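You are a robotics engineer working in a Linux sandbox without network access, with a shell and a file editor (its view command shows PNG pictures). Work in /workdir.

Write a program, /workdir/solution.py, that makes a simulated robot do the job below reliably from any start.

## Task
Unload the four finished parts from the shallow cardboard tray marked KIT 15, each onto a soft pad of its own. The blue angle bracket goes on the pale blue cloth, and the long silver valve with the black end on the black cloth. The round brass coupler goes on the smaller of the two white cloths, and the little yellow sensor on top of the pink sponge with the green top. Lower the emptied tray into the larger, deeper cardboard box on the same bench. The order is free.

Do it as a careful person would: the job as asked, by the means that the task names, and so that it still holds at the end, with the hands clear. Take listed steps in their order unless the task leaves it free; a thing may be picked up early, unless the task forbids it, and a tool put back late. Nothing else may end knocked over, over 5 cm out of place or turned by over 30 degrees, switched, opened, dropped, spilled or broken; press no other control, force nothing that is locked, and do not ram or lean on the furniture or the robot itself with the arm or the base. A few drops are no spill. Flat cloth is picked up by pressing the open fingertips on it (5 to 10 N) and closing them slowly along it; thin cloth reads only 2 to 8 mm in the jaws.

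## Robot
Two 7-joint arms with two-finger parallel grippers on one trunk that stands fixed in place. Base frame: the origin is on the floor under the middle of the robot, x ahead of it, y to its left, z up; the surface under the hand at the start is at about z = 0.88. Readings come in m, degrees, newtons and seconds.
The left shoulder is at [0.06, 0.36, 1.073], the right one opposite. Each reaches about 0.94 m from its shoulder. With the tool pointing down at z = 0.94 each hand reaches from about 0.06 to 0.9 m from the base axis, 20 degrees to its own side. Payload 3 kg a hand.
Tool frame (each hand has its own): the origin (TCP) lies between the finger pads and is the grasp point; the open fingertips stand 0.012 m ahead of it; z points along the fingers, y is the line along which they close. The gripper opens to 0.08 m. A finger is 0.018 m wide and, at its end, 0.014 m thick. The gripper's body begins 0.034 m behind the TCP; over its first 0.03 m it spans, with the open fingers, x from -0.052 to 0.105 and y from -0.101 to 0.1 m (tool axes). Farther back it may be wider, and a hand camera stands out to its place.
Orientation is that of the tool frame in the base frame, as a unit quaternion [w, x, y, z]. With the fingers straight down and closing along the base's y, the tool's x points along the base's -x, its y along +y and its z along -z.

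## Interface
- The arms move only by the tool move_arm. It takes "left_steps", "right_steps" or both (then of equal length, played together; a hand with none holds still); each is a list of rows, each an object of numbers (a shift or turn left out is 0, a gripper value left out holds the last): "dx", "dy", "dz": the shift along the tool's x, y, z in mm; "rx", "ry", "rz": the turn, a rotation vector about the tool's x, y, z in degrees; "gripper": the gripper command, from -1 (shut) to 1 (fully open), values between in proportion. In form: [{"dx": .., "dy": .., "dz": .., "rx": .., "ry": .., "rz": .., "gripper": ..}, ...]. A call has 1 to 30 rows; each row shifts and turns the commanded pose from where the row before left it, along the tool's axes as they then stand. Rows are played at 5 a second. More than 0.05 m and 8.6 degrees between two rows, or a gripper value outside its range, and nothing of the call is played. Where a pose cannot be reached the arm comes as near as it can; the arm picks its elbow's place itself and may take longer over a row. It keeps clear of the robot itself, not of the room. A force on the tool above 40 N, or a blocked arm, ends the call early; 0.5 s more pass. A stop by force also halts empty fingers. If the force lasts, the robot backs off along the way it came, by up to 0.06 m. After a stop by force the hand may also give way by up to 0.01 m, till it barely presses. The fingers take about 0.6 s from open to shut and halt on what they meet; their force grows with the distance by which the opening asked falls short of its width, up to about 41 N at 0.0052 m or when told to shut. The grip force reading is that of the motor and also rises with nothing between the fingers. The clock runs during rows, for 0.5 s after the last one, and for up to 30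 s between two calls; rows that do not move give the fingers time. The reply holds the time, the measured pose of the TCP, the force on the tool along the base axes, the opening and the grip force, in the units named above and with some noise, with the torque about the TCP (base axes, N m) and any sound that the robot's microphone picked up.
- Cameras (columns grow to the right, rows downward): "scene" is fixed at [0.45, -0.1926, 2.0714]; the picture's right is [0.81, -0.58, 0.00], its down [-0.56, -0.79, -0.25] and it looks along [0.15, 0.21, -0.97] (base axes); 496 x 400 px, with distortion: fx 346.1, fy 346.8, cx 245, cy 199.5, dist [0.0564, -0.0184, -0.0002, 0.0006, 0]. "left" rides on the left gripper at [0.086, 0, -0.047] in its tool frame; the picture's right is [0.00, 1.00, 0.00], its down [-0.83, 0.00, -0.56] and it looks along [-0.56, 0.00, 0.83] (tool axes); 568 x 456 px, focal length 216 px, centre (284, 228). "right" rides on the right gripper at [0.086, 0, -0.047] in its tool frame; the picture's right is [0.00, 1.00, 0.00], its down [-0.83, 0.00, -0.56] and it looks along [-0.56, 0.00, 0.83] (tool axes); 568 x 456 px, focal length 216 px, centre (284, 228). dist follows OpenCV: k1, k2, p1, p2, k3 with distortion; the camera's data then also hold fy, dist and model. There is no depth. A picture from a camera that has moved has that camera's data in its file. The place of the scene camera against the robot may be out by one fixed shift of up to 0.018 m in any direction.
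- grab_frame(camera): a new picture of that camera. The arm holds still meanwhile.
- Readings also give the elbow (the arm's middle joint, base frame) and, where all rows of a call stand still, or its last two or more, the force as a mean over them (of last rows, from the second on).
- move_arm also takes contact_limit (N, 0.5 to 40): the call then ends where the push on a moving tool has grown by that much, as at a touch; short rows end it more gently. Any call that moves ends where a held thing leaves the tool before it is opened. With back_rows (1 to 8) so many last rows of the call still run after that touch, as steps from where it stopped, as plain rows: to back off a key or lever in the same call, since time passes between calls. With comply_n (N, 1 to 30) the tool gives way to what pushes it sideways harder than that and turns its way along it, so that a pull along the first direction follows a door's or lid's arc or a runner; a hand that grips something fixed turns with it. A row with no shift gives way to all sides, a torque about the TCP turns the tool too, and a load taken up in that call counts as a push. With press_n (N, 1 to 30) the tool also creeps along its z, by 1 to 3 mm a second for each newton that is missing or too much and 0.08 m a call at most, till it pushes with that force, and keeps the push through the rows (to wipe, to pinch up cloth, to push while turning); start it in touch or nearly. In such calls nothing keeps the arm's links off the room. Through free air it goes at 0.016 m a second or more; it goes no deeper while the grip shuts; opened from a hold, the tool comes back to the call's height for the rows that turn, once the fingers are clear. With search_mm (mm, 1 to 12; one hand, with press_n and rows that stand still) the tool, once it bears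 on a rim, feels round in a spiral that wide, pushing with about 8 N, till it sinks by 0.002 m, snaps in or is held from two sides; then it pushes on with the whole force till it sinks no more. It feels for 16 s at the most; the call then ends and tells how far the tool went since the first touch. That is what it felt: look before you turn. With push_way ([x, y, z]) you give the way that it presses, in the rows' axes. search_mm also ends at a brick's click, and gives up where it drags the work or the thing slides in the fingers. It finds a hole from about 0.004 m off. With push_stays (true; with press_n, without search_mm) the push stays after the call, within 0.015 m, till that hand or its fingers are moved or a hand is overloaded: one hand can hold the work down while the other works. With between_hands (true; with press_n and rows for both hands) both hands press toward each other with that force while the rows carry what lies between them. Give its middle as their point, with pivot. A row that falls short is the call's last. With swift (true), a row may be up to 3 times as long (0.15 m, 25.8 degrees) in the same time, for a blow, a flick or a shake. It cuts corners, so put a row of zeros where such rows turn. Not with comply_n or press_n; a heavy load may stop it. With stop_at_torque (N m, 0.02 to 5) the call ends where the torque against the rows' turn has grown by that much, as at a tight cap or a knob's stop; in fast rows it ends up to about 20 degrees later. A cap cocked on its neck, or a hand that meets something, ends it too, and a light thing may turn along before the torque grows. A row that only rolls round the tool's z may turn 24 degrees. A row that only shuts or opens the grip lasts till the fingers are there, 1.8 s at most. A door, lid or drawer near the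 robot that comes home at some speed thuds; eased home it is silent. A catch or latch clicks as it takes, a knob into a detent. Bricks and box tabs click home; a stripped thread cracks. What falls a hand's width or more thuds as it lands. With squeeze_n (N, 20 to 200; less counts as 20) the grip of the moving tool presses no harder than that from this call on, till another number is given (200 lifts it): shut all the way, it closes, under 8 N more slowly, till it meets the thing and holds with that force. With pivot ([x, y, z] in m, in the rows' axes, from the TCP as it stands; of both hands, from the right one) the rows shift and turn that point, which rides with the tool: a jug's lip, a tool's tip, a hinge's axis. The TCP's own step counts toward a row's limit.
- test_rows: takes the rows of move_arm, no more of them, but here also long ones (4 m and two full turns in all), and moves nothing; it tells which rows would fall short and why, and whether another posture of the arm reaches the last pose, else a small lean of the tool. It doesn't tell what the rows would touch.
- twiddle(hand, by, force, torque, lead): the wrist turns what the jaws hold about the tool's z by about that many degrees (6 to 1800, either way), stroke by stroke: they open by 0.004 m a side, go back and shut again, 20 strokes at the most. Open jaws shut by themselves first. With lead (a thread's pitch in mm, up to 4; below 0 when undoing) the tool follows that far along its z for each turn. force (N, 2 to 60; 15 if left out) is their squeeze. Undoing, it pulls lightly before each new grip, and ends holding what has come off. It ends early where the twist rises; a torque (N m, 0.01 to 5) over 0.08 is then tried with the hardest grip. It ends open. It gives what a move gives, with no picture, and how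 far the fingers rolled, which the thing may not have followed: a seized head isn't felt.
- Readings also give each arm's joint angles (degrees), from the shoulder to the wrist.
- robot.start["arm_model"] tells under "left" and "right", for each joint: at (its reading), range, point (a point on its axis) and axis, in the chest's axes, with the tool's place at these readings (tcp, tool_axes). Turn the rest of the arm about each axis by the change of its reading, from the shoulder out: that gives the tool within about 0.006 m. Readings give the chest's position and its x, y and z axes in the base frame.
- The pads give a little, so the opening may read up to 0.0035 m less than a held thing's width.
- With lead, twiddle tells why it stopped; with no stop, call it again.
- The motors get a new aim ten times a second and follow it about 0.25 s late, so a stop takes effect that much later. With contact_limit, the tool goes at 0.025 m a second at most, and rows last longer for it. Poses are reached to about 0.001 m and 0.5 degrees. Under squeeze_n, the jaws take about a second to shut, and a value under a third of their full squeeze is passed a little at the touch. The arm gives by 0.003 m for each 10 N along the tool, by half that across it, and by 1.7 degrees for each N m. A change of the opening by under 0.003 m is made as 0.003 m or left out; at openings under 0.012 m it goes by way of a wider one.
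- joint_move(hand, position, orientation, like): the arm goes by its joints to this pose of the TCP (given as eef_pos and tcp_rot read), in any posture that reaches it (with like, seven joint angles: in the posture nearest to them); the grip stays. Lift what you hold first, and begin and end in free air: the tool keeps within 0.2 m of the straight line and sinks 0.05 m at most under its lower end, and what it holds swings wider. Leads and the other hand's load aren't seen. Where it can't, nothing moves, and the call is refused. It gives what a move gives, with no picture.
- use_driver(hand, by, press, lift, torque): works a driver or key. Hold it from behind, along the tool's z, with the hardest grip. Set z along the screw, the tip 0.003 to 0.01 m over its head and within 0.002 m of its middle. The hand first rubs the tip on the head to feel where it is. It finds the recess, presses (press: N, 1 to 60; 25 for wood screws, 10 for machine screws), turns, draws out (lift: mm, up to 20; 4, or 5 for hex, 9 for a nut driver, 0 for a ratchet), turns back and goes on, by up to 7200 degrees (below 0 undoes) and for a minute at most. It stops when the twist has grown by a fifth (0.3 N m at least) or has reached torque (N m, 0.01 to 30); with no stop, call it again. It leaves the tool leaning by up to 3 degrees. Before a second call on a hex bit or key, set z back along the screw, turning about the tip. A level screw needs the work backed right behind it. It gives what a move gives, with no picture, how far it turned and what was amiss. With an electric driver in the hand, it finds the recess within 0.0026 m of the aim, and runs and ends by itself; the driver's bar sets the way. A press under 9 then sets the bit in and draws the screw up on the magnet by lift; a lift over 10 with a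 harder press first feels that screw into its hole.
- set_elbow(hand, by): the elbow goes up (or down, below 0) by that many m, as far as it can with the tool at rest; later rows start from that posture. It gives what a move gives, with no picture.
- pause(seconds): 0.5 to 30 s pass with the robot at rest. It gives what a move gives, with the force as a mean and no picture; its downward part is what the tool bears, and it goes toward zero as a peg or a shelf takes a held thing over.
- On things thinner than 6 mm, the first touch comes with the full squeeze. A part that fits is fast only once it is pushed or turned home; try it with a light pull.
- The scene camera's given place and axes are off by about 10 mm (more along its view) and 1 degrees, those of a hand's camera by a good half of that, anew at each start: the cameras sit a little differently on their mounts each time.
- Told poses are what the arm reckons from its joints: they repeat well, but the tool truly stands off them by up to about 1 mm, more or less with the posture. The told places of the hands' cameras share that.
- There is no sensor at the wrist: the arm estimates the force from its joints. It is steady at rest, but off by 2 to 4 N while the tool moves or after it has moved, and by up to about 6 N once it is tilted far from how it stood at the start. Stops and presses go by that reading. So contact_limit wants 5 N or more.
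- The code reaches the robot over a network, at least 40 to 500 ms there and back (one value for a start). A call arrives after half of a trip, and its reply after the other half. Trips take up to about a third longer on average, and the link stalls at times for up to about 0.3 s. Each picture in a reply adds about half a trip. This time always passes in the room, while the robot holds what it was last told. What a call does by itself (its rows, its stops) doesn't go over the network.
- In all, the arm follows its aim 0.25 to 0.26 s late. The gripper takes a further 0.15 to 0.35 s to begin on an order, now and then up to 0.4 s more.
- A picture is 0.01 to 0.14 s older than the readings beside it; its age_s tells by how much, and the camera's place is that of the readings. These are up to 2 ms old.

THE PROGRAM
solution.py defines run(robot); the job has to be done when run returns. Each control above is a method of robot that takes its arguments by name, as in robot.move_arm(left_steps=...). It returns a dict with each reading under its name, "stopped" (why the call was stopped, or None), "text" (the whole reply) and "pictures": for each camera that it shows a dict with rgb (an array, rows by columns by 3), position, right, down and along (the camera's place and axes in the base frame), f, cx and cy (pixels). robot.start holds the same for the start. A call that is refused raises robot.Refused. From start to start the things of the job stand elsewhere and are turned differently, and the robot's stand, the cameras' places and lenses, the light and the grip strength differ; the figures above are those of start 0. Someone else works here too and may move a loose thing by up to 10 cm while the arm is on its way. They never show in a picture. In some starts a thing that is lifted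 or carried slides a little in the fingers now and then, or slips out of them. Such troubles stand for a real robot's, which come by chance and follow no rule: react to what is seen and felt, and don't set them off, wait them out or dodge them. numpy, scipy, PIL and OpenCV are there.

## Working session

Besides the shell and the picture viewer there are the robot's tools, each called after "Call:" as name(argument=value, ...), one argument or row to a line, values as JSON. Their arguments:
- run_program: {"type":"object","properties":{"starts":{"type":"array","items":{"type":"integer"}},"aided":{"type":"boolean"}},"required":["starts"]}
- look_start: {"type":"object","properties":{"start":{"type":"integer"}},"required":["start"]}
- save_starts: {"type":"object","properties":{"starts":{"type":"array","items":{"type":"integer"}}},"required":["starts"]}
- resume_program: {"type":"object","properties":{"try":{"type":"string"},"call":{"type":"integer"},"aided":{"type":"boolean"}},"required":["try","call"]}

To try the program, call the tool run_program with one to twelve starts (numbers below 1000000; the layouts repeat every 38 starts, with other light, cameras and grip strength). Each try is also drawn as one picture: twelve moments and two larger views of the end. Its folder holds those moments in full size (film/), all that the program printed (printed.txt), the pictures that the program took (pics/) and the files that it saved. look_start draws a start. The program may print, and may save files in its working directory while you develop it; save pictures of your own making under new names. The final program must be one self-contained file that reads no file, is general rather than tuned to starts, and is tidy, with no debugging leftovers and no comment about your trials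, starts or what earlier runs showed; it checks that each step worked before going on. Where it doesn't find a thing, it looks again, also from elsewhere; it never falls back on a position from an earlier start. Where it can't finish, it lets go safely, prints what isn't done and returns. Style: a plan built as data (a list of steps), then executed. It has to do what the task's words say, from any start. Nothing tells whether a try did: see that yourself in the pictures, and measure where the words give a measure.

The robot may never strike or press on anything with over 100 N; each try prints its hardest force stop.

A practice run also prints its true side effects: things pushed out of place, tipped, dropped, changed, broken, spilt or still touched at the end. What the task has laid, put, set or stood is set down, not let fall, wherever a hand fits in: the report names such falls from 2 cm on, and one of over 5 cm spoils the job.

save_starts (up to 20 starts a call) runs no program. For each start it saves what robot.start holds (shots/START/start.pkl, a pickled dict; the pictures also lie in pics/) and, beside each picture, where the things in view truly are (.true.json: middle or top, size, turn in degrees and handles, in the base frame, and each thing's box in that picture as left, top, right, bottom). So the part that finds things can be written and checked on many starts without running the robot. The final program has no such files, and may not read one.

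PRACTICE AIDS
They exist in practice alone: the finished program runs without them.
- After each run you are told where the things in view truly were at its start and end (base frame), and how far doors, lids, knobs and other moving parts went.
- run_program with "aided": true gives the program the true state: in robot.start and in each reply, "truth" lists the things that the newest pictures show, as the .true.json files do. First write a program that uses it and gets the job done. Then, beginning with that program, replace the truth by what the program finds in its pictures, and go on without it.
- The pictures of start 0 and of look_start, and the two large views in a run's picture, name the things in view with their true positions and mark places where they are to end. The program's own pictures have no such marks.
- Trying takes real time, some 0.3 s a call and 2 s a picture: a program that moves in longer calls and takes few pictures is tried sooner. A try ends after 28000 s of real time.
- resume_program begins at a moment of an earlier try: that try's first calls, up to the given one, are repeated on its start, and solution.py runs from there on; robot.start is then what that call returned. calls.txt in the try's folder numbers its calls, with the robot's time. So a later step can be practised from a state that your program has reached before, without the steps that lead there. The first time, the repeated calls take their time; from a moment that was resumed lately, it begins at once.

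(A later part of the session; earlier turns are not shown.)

Call:
run_program(
  starts=[21,23,24,25,26,53,54,55,56,57,58,40],
  aided=true,
)

```text
start 21: the program ran to its end; ended at 78 s after 36 calls; force stops 0; side effects: none; picture: runs/020_start21/film.png
truly, at the start (base frame, m): angle bracket middle [0.678, 0.209, 0.906], turned -90.0 degrees; test square middle [0.9, 0.16, 0.88], its own corners [[1.007, 0.046, 0.88], [1.013, 0.266, 0.88], [0.793, 0.273, 0.88], [0.787, 0.053, 0.88]], 100% lying open; solenoid valve middle [0.6, 0.094, 0.904], turned -90.0 degrees; test square middle [0.9, -0.11, 0.88], its own corners [[0.999, -0.23, 0.88], [1.02, -0.011, 0.88], [0.8, 0.009, 0.88], [0.78, -0.21, 0.88]], 100% lying open; air coupler middle [0.675, 0.099, 0.903], turned -90.0 degrees; shop rag middle [0.943, 0.418, 0.881], its own corners [[0.858, 0.494, 0.881], [0.867, 0.337, 0.881], [1.024, 0.343, 0.881], [1.015, 0.5, 0.881]], 100% lying open; proximity sensor middle [0.603, 0.204, 0.895], turned -90.0 degrees; scouring sponge middle [0.445, 0.268, 0.896]; kit box middle [0.641, 0.15, 0.902], turned -90.0 degrees; shipping box middle [0.531, -0.191, 0.925], turned -170.0 degrees; mixer hood middle [0.69, 0.6, 1.083], turned to -0.0 degrees (shut 0.0, open 80.0); mixer turntable middle [0.66, 0.6, 0.992], turned to 0.0 degrees (shut 0.0, open 360.0); ink mixer speed dial middle [0.804, 0.515, 0.936], turned to -0.0 degrees (shut 0.0, open 60.0); ink tub middle [0.455, 0.007, 1.636], turned 91.0 degrees
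truly, at the end (base frame, m): angle bracket middle [0.678, 0.209, 0.906], turned -90.0 degrees; test square middle [0.9, 0.16, 0.88], its own corners [[1.007, 0.046, 0.88], [1.013, 0.266, 0.88], [0.793, 0.273, 0.88], [0.787, 0.053, 0.88]], 100% lying open; solenoid valve middle [0.6, 0.094, 0.904], turned -90.0 degrees; test square middle [0.9, -0.11, 0.88], its own corners [[0.999, -0.23, 0.88], [1.02, -0.011, 0.88], [0.8, 0.009, 0.88], [0.78, -0.21, 0.88]], 100% lying open; air coupler middle [0.675, 0.099, 0.903], turned -90.0 degrees; shop rag middle [0.943, 0.418, 0.881], its own corners [[0.858, 0.494, 0.881], [0.867, 0.337, 0.881], [1.024, 0.343, 0.881], [1.015, 0.5, 0.881]], 100% lying open; proximity sensor middle [0.603, 0.204, 0.895], turned -90.0 degrees; scouring sponge middle [0.445, 0.268, 0.896]; kit box middle [0.641, 0.15, 0.902], turned -90.0 degrees; shipping box middle [0.531, -0.191, 0.925], turned -170.0 degrees; mixer hood middle [0.69, 0.6, 1.083], turned to -0.0 degrees (shut 0.0, open 80.0); mixer turntable middle [0.66, 0.6, 0.992], turned to 0.0 degrees (shut 0.0, open 360.0)
truly, parts that move: mixer hood turns from 0 (shut) to 80 (open) degrees: -0 at the start, -0 to -0 on the way, -0 at the end; mixer turntable turns from 0 (shut) to 360 (open) degrees: 0 at the start, 0 to 0 on the way, 0 at the end; ink mixer speed dial turns from 0 (shut) to 60 (open) degrees: -0 at the start, -0 to -0 on the way, -0 at the end; ink mixer mix button slides from 0 (shut) to 4 (open) mm: -0 at the start, -0 to -0 on the way, -0 at the end
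the small white cloth was not found
NOT done: bracket to the blue cloth
NOT done: valve to the black cloth
NOT done: coupler to the small white cloth
NOT done: sensor to the sponge
NOT done: tray to the box
cpu 18.1

start 23: the program ran to its end; ended at 227 s after 111 calls; force stops 0; side effects: none; picture: runs/020_start23/film.png
truly, at the start (base frame, m): angle bracket middle [0.637, 0.106, 0.906], turned -90.0 degrees; test square middle [0.9, 0.21, 0.88], its own corners [[1.007, 0.096, 0.88], [1.013, 0.316, 0.88], [0.793, 0.323, 0.88], [0.787, 0.103, 0.88]], 100% lying open; solenoid valve middle [0.559, -0.009, 0.904], turned -90.0 degrees; test square middle [0.9, -0.06, 0.88], its own corners [[0.999, -0.18, 0.88], [1.02, 0.039, 0.88], [0.8, 0.059, 0.88], [0.78, -0.16, 0.88]], 100% lying open; air coupler middle [0.634, -0.004, 0.903], turned -90.0 degrees; shop rag middle [0.943, 0.468, 0.881], its own corners [[0.858, 0.544, 0.881], [0.867, 0.387, 0.881], [1.024, 0.393, 0.881], [1.015, 0.55, 0.881]], 100% lying open; proximity sensor middle [0.562, 0.101, 0.895], turned -90.0 degrees; scouring sponge middle [0.695, 0.339, 0.896]; kit box middle [0.6, 0.047, 0.902], turned -90.0 degrees; shipping box middle [0.547, -0.288, 0.925], turned -150.0 degrees; ink tub middle [0.455, 0.186, 1.636], turned 100.0 degrees; ink tub middle [0.455, 0.057, 1.636], turned 91.0 degrees; test square middle [0.9, -0.33, 0.88], its own corners [[1.015, -0.435, 0.88], [1.005, -0.215, 0.88], [0.785, -0.225, 0.88], [0.795, -0.445, 0.88]], 100% lying open
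truly, at the end (base frame, m): angle bracket middle [0.903, 0.212, 0.903], turned 104.0 degrees; test square middle [0.9, 0.21, 0.88], its own corners [[1.007, 0.096, 0.88], [1.013, 0.316, 0.88], [0.794, 0.323, 0.88], [0.787, 0.103, 0.88]], 100% lying open; solenoid valve middle [0.878, -0.06, 0.9], turned 25.0 degrees; test square middle [0.9, -0.06, 0.88], its own corners [[0.999, -0.18, 0.88], [1.02, 0.039, 0.88], [0.8, 0.059, 0.88], [0.78, -0.16, 0.88]], 100% lying open; air coupler middle [0.932, 0.458, 0.9], turned 101.0 degrees; shop rag middle [0.943, 0.468, 0.881], its own corners [[0.858, 0.544, 0.881], [0.867, 0.387, 0.881], [1.024, 0.393, 0.881], [1.015, 0.55, 0.881]], 100% lying open; proximity sensor middle [0.699, 0.338, 0.923], turned -151.0 degrees; scouring sponge middle [0.695, 0.339, 0.896]; kit box middle [0.548, -0.299, 0.906], turned -151.0 degrees; shipping box middle [0.547, -0.288, 0.925], turned -150.0 degrees; mixer hood middle [0.69, 0.65, 1.083], turned to -0.0 degrees (shut 0.0, open 80.0); mixer turntable middle [0.66, 0.65, 0.992], turned to 0.0 degrees (shut 0.0, open 360.0)
truly, parts that move: ink mixer speed dial turns from 0 (shut) to 60 (open) degrees: -0 at the start, -0 to -0 on the way, -0 at the end; mixer hood turns from 0 (shut) to 80 (open) degrees: -0 at the start, -0 to -0 on the way, -0 at the end; mixer turntable turns from 0 (shut) to 360 (open) degrees: 0 at the start, 0 to 0 on the way, 0 at the end
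done: bracket to the blue cloth
done: valve to the black cloth
done: coupler to the small white cloth
done: sensor to the sponge
done: tray to the box
cpu 34.3

start 24: the program ran to its end; ended at 222 s after 115 calls; force stops 0; side effects: none; picture: runs/020_start24/film.png
truly, at the start (base frame, m): angle bracket middle [0.547, 0.209, 0.906], turned -90.0 degrees; test square middle [0.9, 0.16, 0.88], its own corners [[1.007, 0.046, 0.88], [1.013, 0.266, 0.88], [0.793, 0.273, 0.88], [0.787, 0.053, 0.88]], 100% lying open; solenoid valve middle [0.469, 0.094, 0.904], turned -90.0 degrees; test square middle [0.9, -0.11, 0.88], its own corners [[0.999, -0.23, 0.88], [1.02, -0.011, 0.88], [0.8, 0.009, 0.88], [0.78, -0.21, 0.88]], 100% lying open; air coupler middle [0.544, 0.099, 0.903], turned -90.0 degrees; shop rag middle [0.943, 0.418, 0.881], its own corners [[0.858, 0.494, 0.881], [0.867, 0.337, 0.881], [1.024, 0.343, 0.881], [1.015, 0.5, 0.881]], 100% lying open; proximity sensor middle [0.472, 0.204, 0.895], turned -90.0 degrees; scouring sponge middle [0.521, 0.342, 0.896]; kit box middle [0.51, 0.15, 0.902], turned -90.0 degrees; shipping box middle [0.599, -0.256, 0.925], turned 71.0 degrees; mixer hood middle [0.69, 0.6, 1.083], turned to -0.0 degrees (shut 0.0, open 80.0); mixer turntable middle [0.66, 0.6, 0.992], turned to 0.0 degrees (shut 0.0, open 360.0); ink tub middle [0.455, -0.26, 1.636], turned 107.0 degrees; ink tub middle [0.455, -0.132, 1.636], turned 115.0 degrees; ink mixer speed dial middle [0.804, 0.515, 0.936], turned to -0.0 degrees (shut 0.0, open 60.0)
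truly, at the end (base frame, m): angle bracket middle [0.9, 0.159, 0.903], turned 75.0 degrees; test square middle [0.9, 0.16, 0.88], its own corners [[1.007, 0.047, 0.88], [1.013, 0.266, 0.88], [0.793, 0.273, 0.88], [0.787, 0.053, 0.88]], 100% lying open; solenoid valve middle [0.88, -0.111, 0.9], turned 10.0 degrees; test square middle [0.9, -0.11, 0.88], its own corners [[0.999, -0.23, 0.88], [1.02, -0.011, 0.88], [0.8, 0.009, 0.88], [0.78, -0.21, 0.88]], 100% lying open; air coupler middle [0.93, 0.406, 0.901], turned 16.0 degrees; shop rag middle [0.943, 0.418, 0.881], its own corners [[0.858, 0.494, 0.881], [0.867, 0.337, 0.881], [1.024, 0.343, 0.881], [1.015, 0.5, 0.881]], 100% lying open; proximity sensor middle [0.524, 0.341, 0.923], turned -144.0 degrees; scouring sponge middle [0.521, 0.342, 0.896]; kit box middle [0.591, -0.253, 0.906], turned -110.0 degrees; shipping box middle [0.599, -0.256, 0.925], turned 71.0 degrees; mixer hood middle [0.69, 0.6, 1.083], turned to -0.0 degrees (shut 0.0, open 80.0); mixer turntable middle [0.66, 0.6, 0.992], turned to 0.0 degrees (shut 0.0, open 360.0)
truly, parts that move: mixer hood turns from 0 (shut) to 80 (open) degrees: -0 at the start, -0 to -0 on the way, -0 at the end; mixer turntable turns from 0 (shut) to 360 (open) degrees: 0 at the start, 0 to 0 on the way, 0 at the end; ink mixer speed dial turns from 0 (shut) to 60 (open) degrees: -0 at the start, -0 to -0 on the way, -0 at the end
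done: bracket to the blue cloth
done: valve to the black cloth
done: coupler to the small white cloth
done: sensor to the sponge
done: tray to the box
cpu 37.6

start 25: the program ran to its end; ended at 230 s after 111 calls; force stops 0; side effects: none; picture: runs/020_start25/film.png
truly, at the start (base frame, m): angle bracket middle [0.483, 0.209, 0.906], turned -90.0 degrees; test square middle [0.8, 0.16, 0.88], its own corners [[0.907, 0.047, 0.88], [0.913, 0.267, 0.88], [0.693, 0.273, 0.88], [0.687, 0.053, 0.88]], 100% lying open; solenoid valve middle [0.405, 0.094, 0.904], turned -90.0 degrees; test square middle [0.8, -0.11, 0.88], its own corners [[0.9, -0.23, 0.88], [0.92, -0.01, 0.88], [0.7, 0.01, 0.88], [0.68, -0.21, 0.88]], 100% lying open; air coupler middle [0.48, 0.099, 0.903], turned -90.0 degrees; shop rag middle [0.843, 0.418, 0.881], its own corners [[0.758, 0.494, 0.881], [0.767, 0.337, 0.881], [0.924, 0.343, 0.881], [0.915, 0.501, 0.881]], 100% lying open; proximity sensor middle [0.408, 0.204, 0.895], turned -90.0 degrees; scouring sponge middle [0.336, 0.57, 0.896]; kit box middle [0.446, 0.15, 0.902], turned -90.0 degrees; shipping box middle [0.453, -0.226, 0.925], turned 72.0 degrees; mixer hood middle [0.59, 0.6, 1.083], turned to -0.0 degrees (shut 0.0, open 80.0); mixer turntable middle [0.56, 0.6, 0.992], turned to 0.0 degrees (shut 0.0, open 360.0); ink mixer speed dial middle [0.704, 0.515, 0.936], turned to -0.0 degrees (shut 0.0, open 60.0)
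truly, at the end (base frame, m): angle bracket middle [0.8, 0.158, 0.903], turned -32.0 degrees; test square middle [0.8, 0.16, 0.88], its own corners [[0.907, 0.047, 0.88], [0.913, 0.267, 0.88], [0.693, 0.273, 0.88], [0.687, 0.053, 0.88]], 100% lying open; solenoid valve middle [0.799, -0.111, 0.9], turned -125.0 degrees; test square middle [0.8, -0.11, 0.88], its own corners [[0.899, -0.23, 0.88], [0.919, -0.01, 0.88], [0.7, 0.01, 0.88], [0.68, -0.21, 0.88]], 100% lying open; air coupler middle [0.844, 0.417, 0.9], turned -148.0 degrees; shop rag middle [0.843, 0.418, 0.881], its own corners [[0.758, 0.494, 0.881], [0.767, 0.337, 0.881], [0.924, 0.343, 0.881], [0.915, 0.501, 0.881]], 100% lying open; proximity sensor middle [0.335, 0.571, 0.923], turned -4.0 degrees; scouring sponge middle [0.336, 0.57, 0.896]; kit box middle [0.461, -0.232, 0.906], turned -109.0 degrees; shipping box middle [0.453, -0.226, 0.925], turned 72.0 degrees; mixer hood middle [0.59, 0.6, 1.083], turned to -0.0 degrees (shut 0.0, open 80.0); mixer turntable middle [0.56, 0.6, 0.992], turned to 0.0 degrees (shut 0.0, open 360.0); ink mixer speed dial middle [0.704, 0.515, 0.936], turned to -0.0 degrees (shut 0.0, open 60.0)
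truly, parts that move: mixer hood turns from 0 (shut) to 80 (open) degrees: -0 at the start, -0 to -0 on the way, -0 at the end; mixer turntable turns from 0 (shut) to 360 (open) degrees: 0 at the start, 0 to 0 on the way, 0 at the end; ink mixer speed dial turns from 0 (shut) to 60 (open) degrees: -0 at the start, -0 to -0 on the way, -0 at the end; ink mixer mix button slides from 0 (shut) to 4 (open) mm: -0 at the start, -0 to -0 on the way, -0 at the end
done: bracket to the blue cloth
done: valve to the black cloth
done: coupler to the small white cloth
done: sensor to the sponge
done: tray to the box
cpu 32.6

start 26: the program ran to its end; ended at 223 s after 114 calls; force stops 0; side effects: none; picture: runs/020_start26/film.png
truly, at the start (base frame, m): angle bracket middle [0.637, 0.221, 0.906], turned -90.0 degrees; test square middle [0.9, 0.21, 0.88], its own corners [[1.007, 0.096, 0.88], [1.013, 0.316, 0.88], [0.793, 0.323, 0.88], [0.787, 0.103, 0.88]], 100% lying open; solenoid valve middle [0.559, 0.106, 0.904], turned -90.0 degrees; test square middle [0.9, -0.06, 0.88], its own corners [[0.999, -0.18, 0.88], [1.02, 0.039, 0.88], [0.8, 0.059, 0.88], [0.78, -0.16, 0.88]], 100% lying open; air coupler middle [0.634, 0.111, 0.903], turned -90.0 degrees; shop rag middle [0.943, 0.468, 0.881], its own corners [[0.858, 0.544, 0.881], [0.867, 0.387, 0.881], [1.024, 0.393, 0.881], [1.015, 0.55, 0.881]], 100% lying open; proximity sensor middle [0.562, 0.216, 0.895], turned -90.0 degrees; scouring sponge middle [0.714, 0.419, 0.896]; kit box middle [0.6, 0.162, 0.902], turned -90.0 degrees; shipping box middle [0.537, -0.174, 0.925], turned -13.0 degrees; mixer hood middle [0.69, 0.65, 1.083], turned to -0.0 degrees (shut 0.0, open 80.0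); ink tub middle [0.455, 0.332, 1.636], turned 90.0 degrees; mixer turntable middle [0.66, 0.65, 0.992], turned to 0.0 degrees (shut 0.0, open 360.0)
truly, at the end (base frame, m): angle bracket middle [0.899, 0.21, 0.903], turned 73.0 degrees; test square middle [0.9, 0.21, 0.88], its own corners [[1.007, 0.096, 0.88], [1.013, 0.316, 0.88], [0.794, 0.323, 0.88], [0.787, 0.103, 0.88]], 100% lying open; solenoid valve middle [0.884, -0.074, 0.9], turned 25.0 degrees; test square middle [0.9, -0.06, 0.88], its own corners [[0.999, -0.18, 0.88], [1.02, 0.039, 0.88], [0.8, 0.059, 0.88], [0.78, -0.16, 0.88]], 100% lying open; air coupler middle [0.934, 0.459, 0.9], turned -82.0 degrees; shop rag middle [0.943, 0.468, 0.881], its own corners [[0.858, 0.544, 0.881], [0.867, 0.387, 0.881], [1.024, 0.393, 0.881], [1.015, 0.55, 0.881]], 100% lying open; proximity sensor middle [0.715, 0.416, 0.923], turned 87.0 degrees; scouring sponge middle [0.714, 0.419, 0.896]; kit box middle [0.54, -0.184, 0.906], turned 166.0 degrees; shipping box middle [0.537, -0.174, 0.925], turned -13.0 degrees; mixer hood middle [0.69, 0.65, 1.083], turned to -0.0 degrees (shut 0.0, open 80.0); mixer turntable middle [0.66, 0.65, 0.992], turned to 0.0 degrees (shut 0.0, open 360.0)
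truly, parts that move: mixer hood turns from 0 (shut) to 80 (open) degrees: -0 at the start, -0 to -0 on the way, -0 at the end; mixer turntable turns from 0 (shut) to 360 (open) degrees: 0 at the start, 0 to 0 on the way, 0 at the end; ink mixer speed dial turns from 0 (shut) to 60 (open) degrees: -0 at the start, -0 to -0 on the way, -0 at the end
done: bracket to the blue cloth
done: valve to the black cloth
done: coupler to the small white cloth
done: sensor to the sponge
done: tray to the box
cpu 34.0

start 53: the program ran to its end; ended at 220 s after 111 calls; force stops 0; side effects: none; picture: runs/020_start53/film.png
truly, at the start (base frame, m): angle bracket middle [0.713, -0.1, 0.906], turned 90.0 degrees; test square middle [0.45, -0.11, 0.88], its own corners [[0.343, 0.003, 0.88], [0.337, -0.217, 0.88], [0.557, -0.223, 0.88], [0.563, -0.003, 0.88]], 100% lying open; solenoid valve middle [0.791, 0.015, 0.904], turned 90.0 degrees; test square middle [0.45, 0.16, 0.88], its own corners [[0.35, 0.28, 0.88], [0.33, 0.06, 0.88], [0.55, 0.04, 0.88], [0.57, 0.26, 0.88]], 100% lying open; air coupler middle [0.716, 0.01, 0.903], turned 90.0 degrees; shop rag middle [0.407, -0.368, 0.881], its own corners [[0.492, -0.444, 0.881], [0.483, -0.287, 0.881], [0.326, -0.293, 0.881], [0.335, -0.451, 0.881]], 100% lying open; proximity sensor middle [0.788, -0.095, 0.895], turned 90.0 degrees; scouring sponge middle [0.81, -0.289, 0.896]; kit box middle [0.75, -0.041, 0.902], turned 90.0 degrees; shipping box middle [0.792, 0.296, 0.925], turned -172.0 degrees; mixer hood middle [0.66, -0.55, 1.083], turned to -0.0 degrees (shut 0.0, open 80.0); ink mixer speed dial middle [0.546, -0.465, 0.936], turned to -0.0 degrees (shut 0.0, open 60.0); mixer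 turntable middle [0.69, -0.55, 0.992], turned to 0.0 degrees (shut 0.0, open 360.0); test square middle [0.45, 0.43, 0.88], its own corners [[0.335, 0.535, 0.88], [0.345, 0.315, 0.88], [0.565, 0.325, 0.88], [0.555, 0.545, 0.88]], 100% lying open; ink mixer mix button middle [0.552, -0.635, 0.944], slid to -0.0 (shut 0.0, open 0.004)
truly, at the end (base frame, m): angle bracket middle [0.452, -0.11, 0.903], turned 103.0 degrees; test square middle [0.45, -0.11, 0.88], its own corners [[0.343, 0.003, 0.88], [0.337, -0.217, 0.88], [0.557, -0.223, 0.88], [0.563, -0.003, 0.88]], 100% lying open; solenoid valve middle [0.449, 0.162, 0.9], turned 99.0 degrees; test square middle [0.45, 0.16, 0.88], its own corners [[0.35, 0.28, 0.88], [0.33, 0.06, 0.88], [0.55, 0.04, 0.88], [0.57, 0.26, 0.88]], 100% lying open; air coupler middle [0.405, -0.369, 0.9], turned 56.0 degrees; shop rag middle [0.407, -0.368, 0.881], its own corners [[0.492, -0.444, 0.881], [0.483, -0.287, 0.881], [0.326, -0.293, 0.881], [0.335, -0.451, 0.881]], 100% lying open; proximity sensor middle [0.813, -0.288, 0.923], turned -87.0 degrees; scouring sponge middle [0.81, -0.289, 0.896]; kit box middle [0.793, 0.306, 0.906], turned -171.0 degrees; shipping box middle [0.792, 0.296, 0.925], turned -172.0 degrees; mixer hood middle [0.66, -0.55, 1.083], turned to -0.0 degrees (shut 0.0, open 80.0); ink mixer speed dial middle [0.546, -0.465, 0.936], turned to -0.0 degrees (shut 0.0, open 60.0); test square middle [0.45, 0.43, 0.88], its own corners [[0.335, 0.535, 0.88], [0.345, 0.315, 0.88], [0.565, 0.325, 0.88], [0.555, 0.545, 0.88]], 100% lying open; ink mixer mix button middle [0.552, -0.635, 0.944], slid to -0.0 (shut 0.0, open 0.004); mixer turntable middle [0.69, -0.55, 0.992], turned to 0.0 degrees (shut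 0.0, open 360.0); ink batch tub middle [0.452, -0.801, 0.936], turned -95.0 degrees
truly, parts that move: mixer hood turns from 0 (shut) to 80 (open) degrees: -0 at the start, -0 to -0 on the way, -0 at the end; ink mixer speed dial turns from 0 (shut) to 60 (open) degrees: -0 at the start, -0 to -0 on the way, -0 at the end; mixer turntable turns from 0 (shut) to 360 (open) degrees: 0 at the start, 0 to 0 on the way, 0 at the end; ink mixer mix button slides from 0 (shut) to 4 (open) mm: -0 at the start, -0 to -0 on the way, -0 at the end
the bracket lies differently now
done: bracket to the blue cloth
done: valve to the black cloth
done: coupler to the small white cloth
done: sensor to the sponge
done: tray to the box
cpu 31.9

start 54: the program ran to its end; ended at 208 s after 111 calls; force stops 0; side effects: none; picture: runs/020_start54/film.png
truly, at the start (base frame, m): angle bracket middle [0.587, 0.055, 0.906], turned -90.0 degrees; test square middle [0.85, 0.16, 0.88], its own corners [[0.957, 0.046, 0.88], [0.963, 0.266, 0.88], [0.743, 0.273, 0.88], [0.737, 0.053, 0.88]], 100% lying open; solenoid valve middle [0.509, -0.06, 0.904], turned -90.0 degrees; test square middle [0.85, -0.11, 0.88], its own corners [[0.949, -0.23, 0.88], [0.97, -0.011, 0.88], [0.75, 0.009, 0.88], [0.73, -0.21, 0.88]], 100% lying open; air coupler middle [0.584, -0.055, 0.903], turned -90.0 degrees; shop rag middle [0.893, 0.418, 0.881], its own corners [[0.808, 0.494, 0.881], [0.817, 0.337, 0.881], [0.974, 0.343, 0.881], [0.965, 0.5, 0.881]], 100% lying open; proximity sensor middle [0.512, 0.05, 0.895], turned -90.0 degrees; scouring sponge middle [0.347, 0.197, 0.896]; kit box middle [0.55, -0.004, 0.902], turned -90.0 degrees; shipping box middle [0.511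, -0.343, 0.925], turned 173.0 degrees; mixer hood middle [0.64, 0.6, 1.083], turned to -0.0 degrees (shut 0.0, open 80.0); mixer turntable middle [0.61, 0.6, 0.992], turned to 0.0 degrees (shut 0.0, open 360.0); ink mixer speed dial middle [0.754, 0.515, 0.936], turned to -0.0 degrees (shut 0.0, open 60.0)
truly, at the end (base frame, m): angle bracket middle [0.83, 0.158, 0.903], turned 58.0 degrees; test square middle [0.85, 0.16, 0.88], its own corners [[0.957, 0.046, 0.88], [0.964, 0.266, 0.88], [0.744, 0.273, 0.88], [0.737, 0.054, 0.88]], 100% lying open; solenoid valve middle [0.851, -0.109, 0.9], turned 10.0 degrees; test square middle [0.85, -0.11, 0.88], its own corners [[0.949, -0.23, 0.88], [0.97, -0.011, 0.88], [0.75, 0.009, 0.88], [0.73, -0.21, 0.88]], 100% lying open; air coupler middle [0.895, 0.418, 0.9], turned -113.0 degrees; shop rag middle [0.893, 0.418, 0.881], its own corners [[0.808, 0.494, 0.881], [0.817, 0.337, 0.881], [0.974, 0.343, 0.881], [0.965, 0.5, 0.881]], 100% lying open; proximity sensor middle [0.349, 0.199, 0.923], turned 18.0 degrees; scouring sponge middle [0.347, 0.197, 0.896]; kit box middle [0.509, -0.331, 0.906], turned 173.0 degrees; shipping box middle [0.511, -0.343, 0.925], turned 173.0 degrees; mixer hood middle [0.64, 0.6, 1.083], turned to -0.0 degrees (shut 0.0, open 80.0); mixer turntable middle [0.61, 0.6, 0.992], turned to 0.0 degrees (shut 0.0, open 360.0)
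truly, parts that move: mixer hood turns from 0 (shut) to 80 (open) degrees: -0 at the start, -0 to -0 on the way, -0 at the end; mixer turntable turns from 0 (shut) to 360 (open) degrees: 0 at the start, 0 to 0 on the way, 0 at the end; ink mixer speed dial turns from 0 (shut) to 60 (open) degrees: -0 at the start, -0 to -0 on the way, -0 at the end
done: bracket to the blue cloth
done: valve to the black cloth
done: coupler to the small white cloth
done: sensor to the sponge
done: tray to the box
cpu 34.7

start 55: the program ran to its end; ended at 320 s after 156 calls; force stops 0; side effects: none; picture: runs/020_start55/film.png
truly, at the start (base frame, m): angle bracket middle [0.537, 0.061, 0.906], turned -90.0 degrees; test square middle [0.8, 0.16, 0.88], its own corners [[0.907, 0.047, 0.88], [0.913, 0.267, 0.88], [0.693, 0.273, 0.88], [0.687, 0.053, 0.88]], 100% lying open; solenoid valve middle [0.459, -0.054, 0.904], turned -90.0 degrees; test square middle [0.8, -0.11, 0.88], its own corners [[0.9, -0.23, 0.88], [0.92, -0.01, 0.88], [0.7, 0.01, 0.88], [0.68, -0.21, 0.88]], 100% lying open; air coupler middle [0.534, -0.049, 0.903], turned -90.0 degrees; shop rag middle [0.843, 0.418, 0.881], its own corners [[0.758, 0.494, 0.881], [0.767, 0.337, 0.881], [0.924, 0.343, 0.881], [0.915, 0.501, 0.881]], 100% lying open; proximity sensor middle [0.462, 0.056, 0.895], turned -90.0 degrees; scouring sponge middle [0.295, 0.203, 0.896]; kit box middle [0.5, 0.002, 0.902], turned -90.0 degrees; shipping box middle [0.523, -0.395, 0.925], turned 80.0 degrees; test square middle [0.8, -0.38, 0.88], its own corners [[0.915, -0.485, 0.88], [0.905, -0.265, 0.88], [0.685, -0.275, 0.88], [0.695, -0.495, 0.88]], 100% lying open; mixer hood middle [0.59,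 0.6, 1.083], turned to -0.0 degrees (shut 0.0, open 80.0); ink mixer speed dial middle [0.704, 0.515, 0.936], turned to -0.0 degrees (shut 0.0, open 60.0); mixer turntable middle [0.56, 0.6, 0.992], turned to 0.0 degrees (shut 0.0, open 360.0)
truly, at the end (base frame, m): angle bracket middle [0.799, 0.157, 0.903], turned -33.0 degrees; test square middle [0.8, 0.16, 0.88], its own corners [[0.907, 0.047, 0.88], [0.913, 0.267, 0.88], [0.693, 0.273, 0.88], [0.687, 0.053, 0.88]], 100% lying open; solenoid valve middle [0.8, -0.109, 0.9], turned -110.0 degrees; test square middle [0.8, -0.11, 0.88], its own corners [[0.9, -0.23, 0.88], [0.92, -0.01, 0.88], [0.7, 0.01, 0.88], [0.68, -0.21, 0.88]], 100% lying open; air coupler middle [0.844, 0.415, 0.9], turned 41.0 degrees; shop rag middle [0.843, 0.418, 0.881], its own corners [[0.758, 0.494, 0.881], [0.767, 0.337, 0.881], [0.924, 0.343, 0.881], [0.915, 0.501, 0.881]], 100% lying open; proximity sensor middle [0.293, 0.207, 0.923], turned -117.0 degrees; scouring sponge middle [0.295, 0.203, 0.896]; kit box middle [0.533, -0.403, 0.906], turned -99.0 degrees; shipping box middle [0.523, -0.398, 0.925], turned 81.0 degrees; mixer hood middle [0.59, 0.6, 1.083], turned to -0.0 degrees (shut 0.0, open 80.0); mixer turntable middle [0.56, 0.6, 0.992], turned to 0.0 degrees (shut 0.0, open 360.0); ink mixer speed dial middle [0.704, 0.515, 0.936], turned to -0.0 degrees (shut 0.0, open 60.0); ink tub middle [0.355, -0.4, 1.636], turned 74.0 degrees
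truly, parts that move: mixer hood turns from 0 (shut) to 80 (open) degrees: -0 at the start, -0 to -0 on the way, -0 at the end; ink mixer speed dial turns from 0 (shut) to 60 (open) degrees: -0 at the start, -0 to -0 on the way, -0 at the end; mixer turntable turns from 0 (shut) to 360 (open) degrees: 0 at the start, 0 to 0 on the way, 0 at the end; ink mixer mix button slides from 0 (shut) to 4 (open) mm: -0 at the start, -0 to -0 on the way, -0 at the end
the valve lies differently now
the sensor slipped out of the fingers
the tray slipped out of the fingers
done: bracket to the blue cloth
done: valve to the black cloth
done: coupler to the small white cloth
done: sensor to the sponge
done: tray to the box
cpu 61.7

start 56: the program ran to its end; ended at 246 s after 112 calls; force stops 0; side effects: none; picture: runs/020_start56/film.png
truly, at the start (base frame, m): angle bracket middle [0.551, 0.209, 0.906], turned -90.0 degrees; test square middle [0.9, 0.16, 0.88], its own corners [[1.007, 0.047, 0.88], [1.013, 0.267, 0.88], [0.793, 0.273, 0.88], [0.787, 0.053, 0.88]], 100% lying open; solenoid valve middle [0.473, 0.094, 0.904], turned -90.0 degrees; test square middle [0.9, -0.11, 0.88], its own corners [[1.0, -0.23, 0.88], [1.02, -0.01, 0.88], [0.8, 0.01, 0.88], [0.78, -0.21, 0.88]], 100% lying open; air coupler middle [0.548, 0.099, 0.903], turned -90.0 degrees; shop rag middle [0.943, 0.418, 0.881], its own corners [[0.858, 0.494, 0.881], [0.867, 0.337, 0.881], [1.024, 0.343, 0.881], [1.015, 0.501, 0.881]], 100% lying open; proximity sensor middle [0.476, 0.204, 0.895], turned -90.0 degrees; scouring sponge middle [0.386, 0.563, 0.896]; kit box middle [0.514, 0.15, 0.902], turned -90.0 degrees; shipping box middle [0.555, -0.206, 0.925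], turned -32.0 degrees; ink tub middle [0.455, 0.136, 1.636], turned 100.0 degrees; ink tub middle [0.455, 0.282, 1.636], turned 90.0 degrees; ink tub middle [0.455, 0.007, 1.636], turned 91.0 degrees; ink tub middle [0.455, 0.406, 1.636], turned 100.0 degrees
truly, at the end (base frame, m): angle bracket middle [0.903, 0.16, 0.903], turned 74.0 degrees; test square middle [0.9, 0.16, 0.88], its own corners [[1.007, 0.047, 0.88], [1.013, 0.267, 0.88], [0.794, 0.273, 0.88], [0.787, 0.053, 0.88]], 100% lying open; solenoid valve middle [0.879, -0.111, 0.9], turned 10.0 degrees; test square middle [0.9, -0.11, 0.88], its own corners [[1.0, -0.23, 0.88], [1.02, -0.01, 0.88], [0.8, 0.01, 0.88], [0.78, -0.209, 0.88]], 100% lying open; air coupler middle [0.933, 0.41, 0.9], turned -88.0 degrees; shop rag middle [0.943, 0.418, 0.881], its own corners [[0.858, 0.494, 0.881], [0.867, 0.337, 0.881], [1.024, 0.343, 0.881], [1.015, 0.501, 0.881]], 100% lying open; proximity sensor middle [0.388, 0.562, 0.923], turned -23.0 degrees; scouring sponge middle [0.386, 0.563, 0.896]; kit box middle [0.549, -0.215, 0.906], turned -31.0 degrees; shipping box middle [0.555, -0.206, 0.925], turned -32.0 degrees; mixer hood middle [0.69, 0.6, 1.083], turned to -0.0 degrees (shut 0.0, open 80.0); mixer turntable middle [0.66, 0.6, 0.992], turned to 0.0 degrees (shut 0.0, open 360.0); ink tub middle [0.455, 0.406, 1.636], turned 100.0 degrees
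truly, parts that move: mixer turntable turns from 0 (shut) to 360 (open) degrees: 0 at the start, 0 to 0 on the way, 0 at the end; ink mixer speed dial turns from 0 (shut) to 60 (open) degrees: -0 at the start, -0 to -0 on the way, -0 at the end; mixer hood turns from 0 (shut) to 80 (open) degrees: -0 at the start, -0 to -0 on the way, -0 at the end
done: bracket to the blue cloth
done: valve to the black cloth
done: coupler to the small white cloth
done: sensor to the sponge
done: tray to the box
cpu 34.9

start 57: the program ran to its end; ended at 305 s after 135 calls; force stops 0; side effects: none; picture: runs/020_start57/film.png
truly, at the start (base frame, m): angle bracket middle [0.593, 0.259, 0.906], turned -90.0 degrees; test square middle [0.9, 0.21, 0.88], its own corners [[1.007, 0.097, 0.88], [1.013, 0.317, 0.88], [0.793, 0.323, 0.88], [0.787, 0.103, 0.88]], 100% lying open; solenoid valve middle [0.515, 0.144, 0.904], turned -90.0 degrees; test square middle [0.9, -0.06, 0.88], its own corners [[1.0, -0.18, 0.88], [1.02, 0.04, 0.88], [0.8, 0.06, 0.88], [0.78, -0.16, 0.88]], 100% lying open; air coupler middle [0.59, 0.149, 0.903], turned -90.0 degrees; shop rag middle [0.943, 0.468, 0.881], its own corners [[0.858, 0.544, 0.881], [0.867, 0.387, 0.881], [1.024, 0.393, 0.881], [1.015, 0.551, 0.881]], 100% lying open; proximity sensor middle [0.518, 0.254, 0.895], turned -90.0 degrees; scouring sponge middle [0.419, 0.485, 0.896]; kit box middle [0.556, 0.2, 0.902], turned -90.0 degrees; shipping box middle [0.586, -0.224, 0.925], turned 110.0 degrees; mixer hood middle [0.69, 0.65, 1.083], turned to -0.0 degrees (shut 0.0, open 80.0); ink tub middle [0.455, 0.186, 1.636], turned 100.0 degrees; ink tub middle [0.455, -0.082, 1.636], turned 115.0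 degrees; mixer turntable middle [0.66, 0.65, 0.992], turned to 0.0 degrees (shut 0.0, open 360.0); ink tub middle [0.455, -0.21, 1.636], turned 107.0 degrees
truly, at the end (base frame, m): angle bracket middle [0.901, 0.21, 0.903], turned 73.0 degrees; test square middle [0.9, 0.21, 0.88], its own corners [[1.007, 0.097, 0.88], [1.013, 0.317, 0.88], [0.793, 0.323, 0.88], [0.787, 0.103, 0.88]], 100% lying open; solenoid valve middle [0.879, -0.059, 0.9], turned 24.0 degrees; test square middle [0.9, -0.06, 0.88], its own corners [[1.0, -0.18, 0.88], [1.02, 0.04, 0.88], [0.801, 0.06, 0.88], [0.78, -0.159, 0.88]], 100% lying open; air coupler middle [0.933, 0.459, 0.9], turned -89.0 degrees; shop rag middle [0.943, 0.468, 0.881], its own corners [[0.858, 0.544, 0.881], [0.867, 0.387, 0.881], [1.024, 0.393, 0.881], [1.015, 0.551, 0.881]], 100% lying open; proximity sensor middle [0.418, 0.483, 0.923], turned -135.0 degrees; scouring sponge middle [0.419, 0.485, 0.896]; kit box middle [0.59, -0.235, 0.906], turned -69.0 degrees; shipping box middle [0.586, -0.224, 0.925], turned 110.0 degrees; mixer hood middle [0.69, 0.65, 1.083], turned to -0.0 degrees (shut 0.0, open 80.0); mixer turntable middle [0.66, 0.65, 0.992], turned to 0.0 degrees (shut 0.0, open 360.0)
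truly, parts that move: mixer hood turns from 0 (shut) to 80 (open) degrees: -0 at the start, -0 to -0 on the way, -0 at the end; mixer turntable turns from 0 (shut) to 360 (open) degrees: 0 at the start, 0 to 0 on the way, 0 at the end; ink mixer speed dial turns from 0 (shut) to 60 (open) degrees: -0 at the start, -0 to -0 on the way, -0 at the end
the sensor slipped out of the fingers
done: bracket to the blue cloth
done: valve to the black cloth
done: coupler to the small white cloth
done: sensor to the sponge
done: tray to the box
cpu 42.2

start 58: the program ran to its end; ended at 217 s after 117 calls; force stops 0; side effects: none; picture: runs/020_start58/film.png
truly, at the start (base frame, m): angle bracket middle [0.537, 0.116, 0.906], turned -90.0 degrees; test square middle [0.8, 0.16, 0.88], its own corners [[0.907, 0.046, 0.88], [0.913, 0.266, 0.88], [0.693, 0.273, 0.88], [0.687, 0.053, 0.88]], 100% lying open; solenoid valve middle [0.459, 0.001, 0.904], turned -90.0 degrees; test square middle [0.8, -0.11, 0.88], its own corners [[0.899, -0.23, 0.88], [0.92, -0.011, 0.88], [0.7, 0.009, 0.88], [0.68, -0.21, 0.88]], 100% lying open; air coupler middle [0.534, 0.006, 0.903], turned -90.0 degrees; shop rag middle [0.843, 0.418, 0.881], its own corners [[0.758, 0.494, 0.881], [0.767, 0.337, 0.881], [0.924, 0.343, 0.881], [0.915, 0.5, 0.881]], 100% lying open; proximity sensor middle [0.462, 0.111, 0.895], turned -90.0 degrees; scouring sponge middle [0.287, 0.205, 0.896]; kit box middle [0.5, 0.057, 0.902], turned -90.0 degrees; shipping box middle [0.46, -0.367, 0.925], turned 27.0 degrees; mixer hood middle [0.59, 0.6, 1.083], turned to -0.0 degrees (shut 0.0, open 80.0); ink mixer speed dial middle [0.704, 0.515, 0.936], turned to -0.0 degrees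 (shut 0.0, open 60.0); mixer turntable middle [0.56, 0.6, 0.992], turned to 0.0 degrees (shut 0.0, open 360.0); ink tub middle [0.355, -0.132, 1.636], turned 115.0 degrees; ink tub middle [0.355, -0.26, 1.636], turned 107.0 degrees
truly, at the end (base frame, m): angle bracket middle [0.799, 0.158, 0.903], turned -31.0 degrees; test square middle [0.8, 0.16, 0.88], its own corners [[0.907, 0.046, 0.88], [0.913, 0.266, 0.88], [0.694, 0.273, 0.88], [0.687, 0.053, 0.88]], 100% lying open; solenoid valve middle [0.8, -0.11, 0.9], turned -50.0 degrees; test square middle [0.8, -0.11, 0.88], its own corners [[0.899, -0.23, 0.88], [0.92, -0.011, 0.88], [0.7, 0.009, 0.88], [0.68, -0.21, 0.88]], 100% lying open; air coupler middle [0.844, 0.42, 0.9], turned -145.0 degrees; shop rag middle [0.843, 0.418, 0.881], its own corners [[0.758, 0.494, 0.881], [0.767, 0.337, 0.881], [0.924, 0.343, 0.881], [0.915, 0.5, 0.881]], 100% lying open; proximity sensor middle [0.288, 0.207, 0.923], turned -14.0 degrees; scouring sponge middle [0.287, 0.205, 0.896]; kit box middle [0.453, -0.357, 0.906], turned -153.0 degrees; shipping box middle [0.46, -0.367, 0.925], turned 27.0 degrees; mixer hood middle [0.59, 0.6, 1.083], turned to -0.0 degrees (shut 0.0, open 80.0); mixer turntable middle [0.56, 0.6, 0.992], turned to 0.0 degrees (shut 0.0, open 360.0); ink mixer speed dial middle [0.704, 0.515, 0.936], turned to -0.0 degrees (shut 0.0, open 60.0)
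truly, parts that move: mixer hood turns from 0 (shut) to 80 (open) degrees: -0 at the start, -0 to -0 on the way, -0 at the end; ink mixer speed dial turns from 0 (shut) to 60 (open) degrees: -0 at the start, -0 to -0 on the way, -0 at the end; mixer turntable turns from 0 (shut) to 360 (open) degrees: 0 at the start, 0 to 0 on the way, 0 at the end; ink mixer mix button slides from 0 (shut) to 4 (open) mm: -0 at the start, -0 to -0 on the way, -0 at the end
done: bracket to the blue cloth
done: valve to the black cloth
done: coupler to the small white cloth
done: sensor to the sponge
done: tray to the box
cpu 37.3

start 40: the program ran to its end; ended at 300 s after 156 calls; force stops 0; side effects: none; picture: runs/020_start40/film.png
truly, at the start (base frame, m): angle bracket middle [0.714, -0.117, 0.906], turned 90.0 degrees; test square middle [0.45, -0.11, 0.88], its own corners [[0.343, 0.003, 0.88], [0.337, -0.216, 0.88], [0.557, -0.223, 0.88], [0.563, -0.003, 0.88]], 100% lying open; solenoid valve middle [0.791, -0.002, 0.904], turned 90.0 degrees; test square middle [0.45, 0.16, 0.88], its own corners [[0.35, 0.28, 0.88], [0.33, 0.061, 0.88], [0.55, 0.041, 0.88], [0.569, 0.26, 0.88]], 100% lying open; air coupler middle [0.716, -0.007, 0.903], turned 90.0 degrees; shop rag middle [0.407, -0.368, 0.881], its own corners [[0.492, -0.444, 0.881], [0.483, -0.287, 0.881], [0.326, -0.293, 0.881], [0.335, -0.45, 0.881]], 100% lying open; proximity sensor middle [0.788, -0.112, 0.895], turned 90.0 degrees; scouring sponge middle [0.9, -0.253, 0.896]; kit box middle [0.75, -0.058, 0.902], turned 90.0 degrees; shipping box middle [0.805, 0.343, 0.925], turned -143.0 degrees; ink mixer speed dial middle [0.546, -0.464, 0.936], turned to -0.0 degrees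 (shut 0.0, open 60.0); test square middle [0.45, 0.43, 0.88], its own corners [[0.335, 0.535, 0.88], [0.345, 0.315, 0.88], [0.565, 0.325, 0.88], [0.555, 0.545, 0.88]], 100% lying open; mixer hood middle [0.66, -0.55, 1.083], turned to -0.0 degrees (shut 0.0, open 80.0)
truly, at the end (base frame, m): angle bracket middle [0.452, -0.111, 0.903], turned 103.0 degrees; test square middle [0.45, -0.11, 0.88], its own corners [[0.343, 0.003, 0.88], [0.337, -0.216, 0.88], [0.557, -0.223, 0.88], [0.563, -0.003, 0.88]], 100% lying open; solenoid valve middle [0.45, 0.159, 0.9], turned 115.0 degrees; test square middle [0.45, 0.16, 0.88], its own corners [[0.35, 0.28, 0.88], [0.33, 0.061, 0.88], [0.55, 0.041, 0.88], [0.569, 0.26, 0.88]], 100% lying open; air coupler middle [0.404, -0.368, 0.9], turned -15.0 degrees; shop rag middle [0.407, -0.368, 0.881], its own corners [[0.492, -0.444, 0.881], [0.483, -0.287, 0.881], [0.326, -0.293, 0.881], [0.335, -0.45, 0.881]], 100% lying open; proximity sensor middle [0.902, -0.252, 0.923], turned -163.0 degrees; scouring sponge middle [0.9, -0.253, 0.896]; kit box middle [0.812, 0.352, 0.906], turned 36.0 degrees; shipping box middle [0.805, 0.345, 0.925], turned -143.0 degrees; mixer hood middle [0.66, -0.55, 1.083], turned to -0.0 degrees (shut 0.0, open 80.0); ink mixer speed dial middle [0.546, -0.464, 0.936], turned to -0.0 degrees (shut 0.0, open 60.0); test square middle [0.45, 0.43, 0.88], its own corners [[0.335, 0.535, 0.88], [0.345, 0.315, 0.88], [0.565, 0.325, 0.88], [0.555, 0.545, 0.88]], 100% lying open; ink mixer mix button middle [0.552, -0.635, 0.944], slid to -0.0 (shut 0.0, open 0.004); mixer turntable middle [0.69, -0.55, 0.992], turned to 0.0 degrees (shut 0.0, open 360.0); ink batch tub middle [0.452, -0.801, 0.936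], turned -95.0 degrees
truly, parts that move: ink mixer speed dial turns from 0 (shut) to 60 (open) degrees: -0 at the start, -0 to -0 on the way, -0 at the end; mixer hood turns from 0 (shut) to 80 (open) degrees: -0 at the start, -0 to -0 on the way, -0 at the end; mixer turntable turns from 0 (shut) to 360 (open) degrees: 0 at the start, 0 to 0 on the way, 0 at the end; ink mixer mix button slides from 0 (shut) to 4 (open) mm: -0 at the start, -0 to -0 on the way, -0 at the end
the valve slipped out of the fingers
the sensor slipped out of the fingers
the tray slipped out of the fingers
done: bracket to the blue cloth
done: valve to the black cloth
done: coupler to the small white cloth
done: sensor to the sponge
done: tray to the box
cpu 44.6
```

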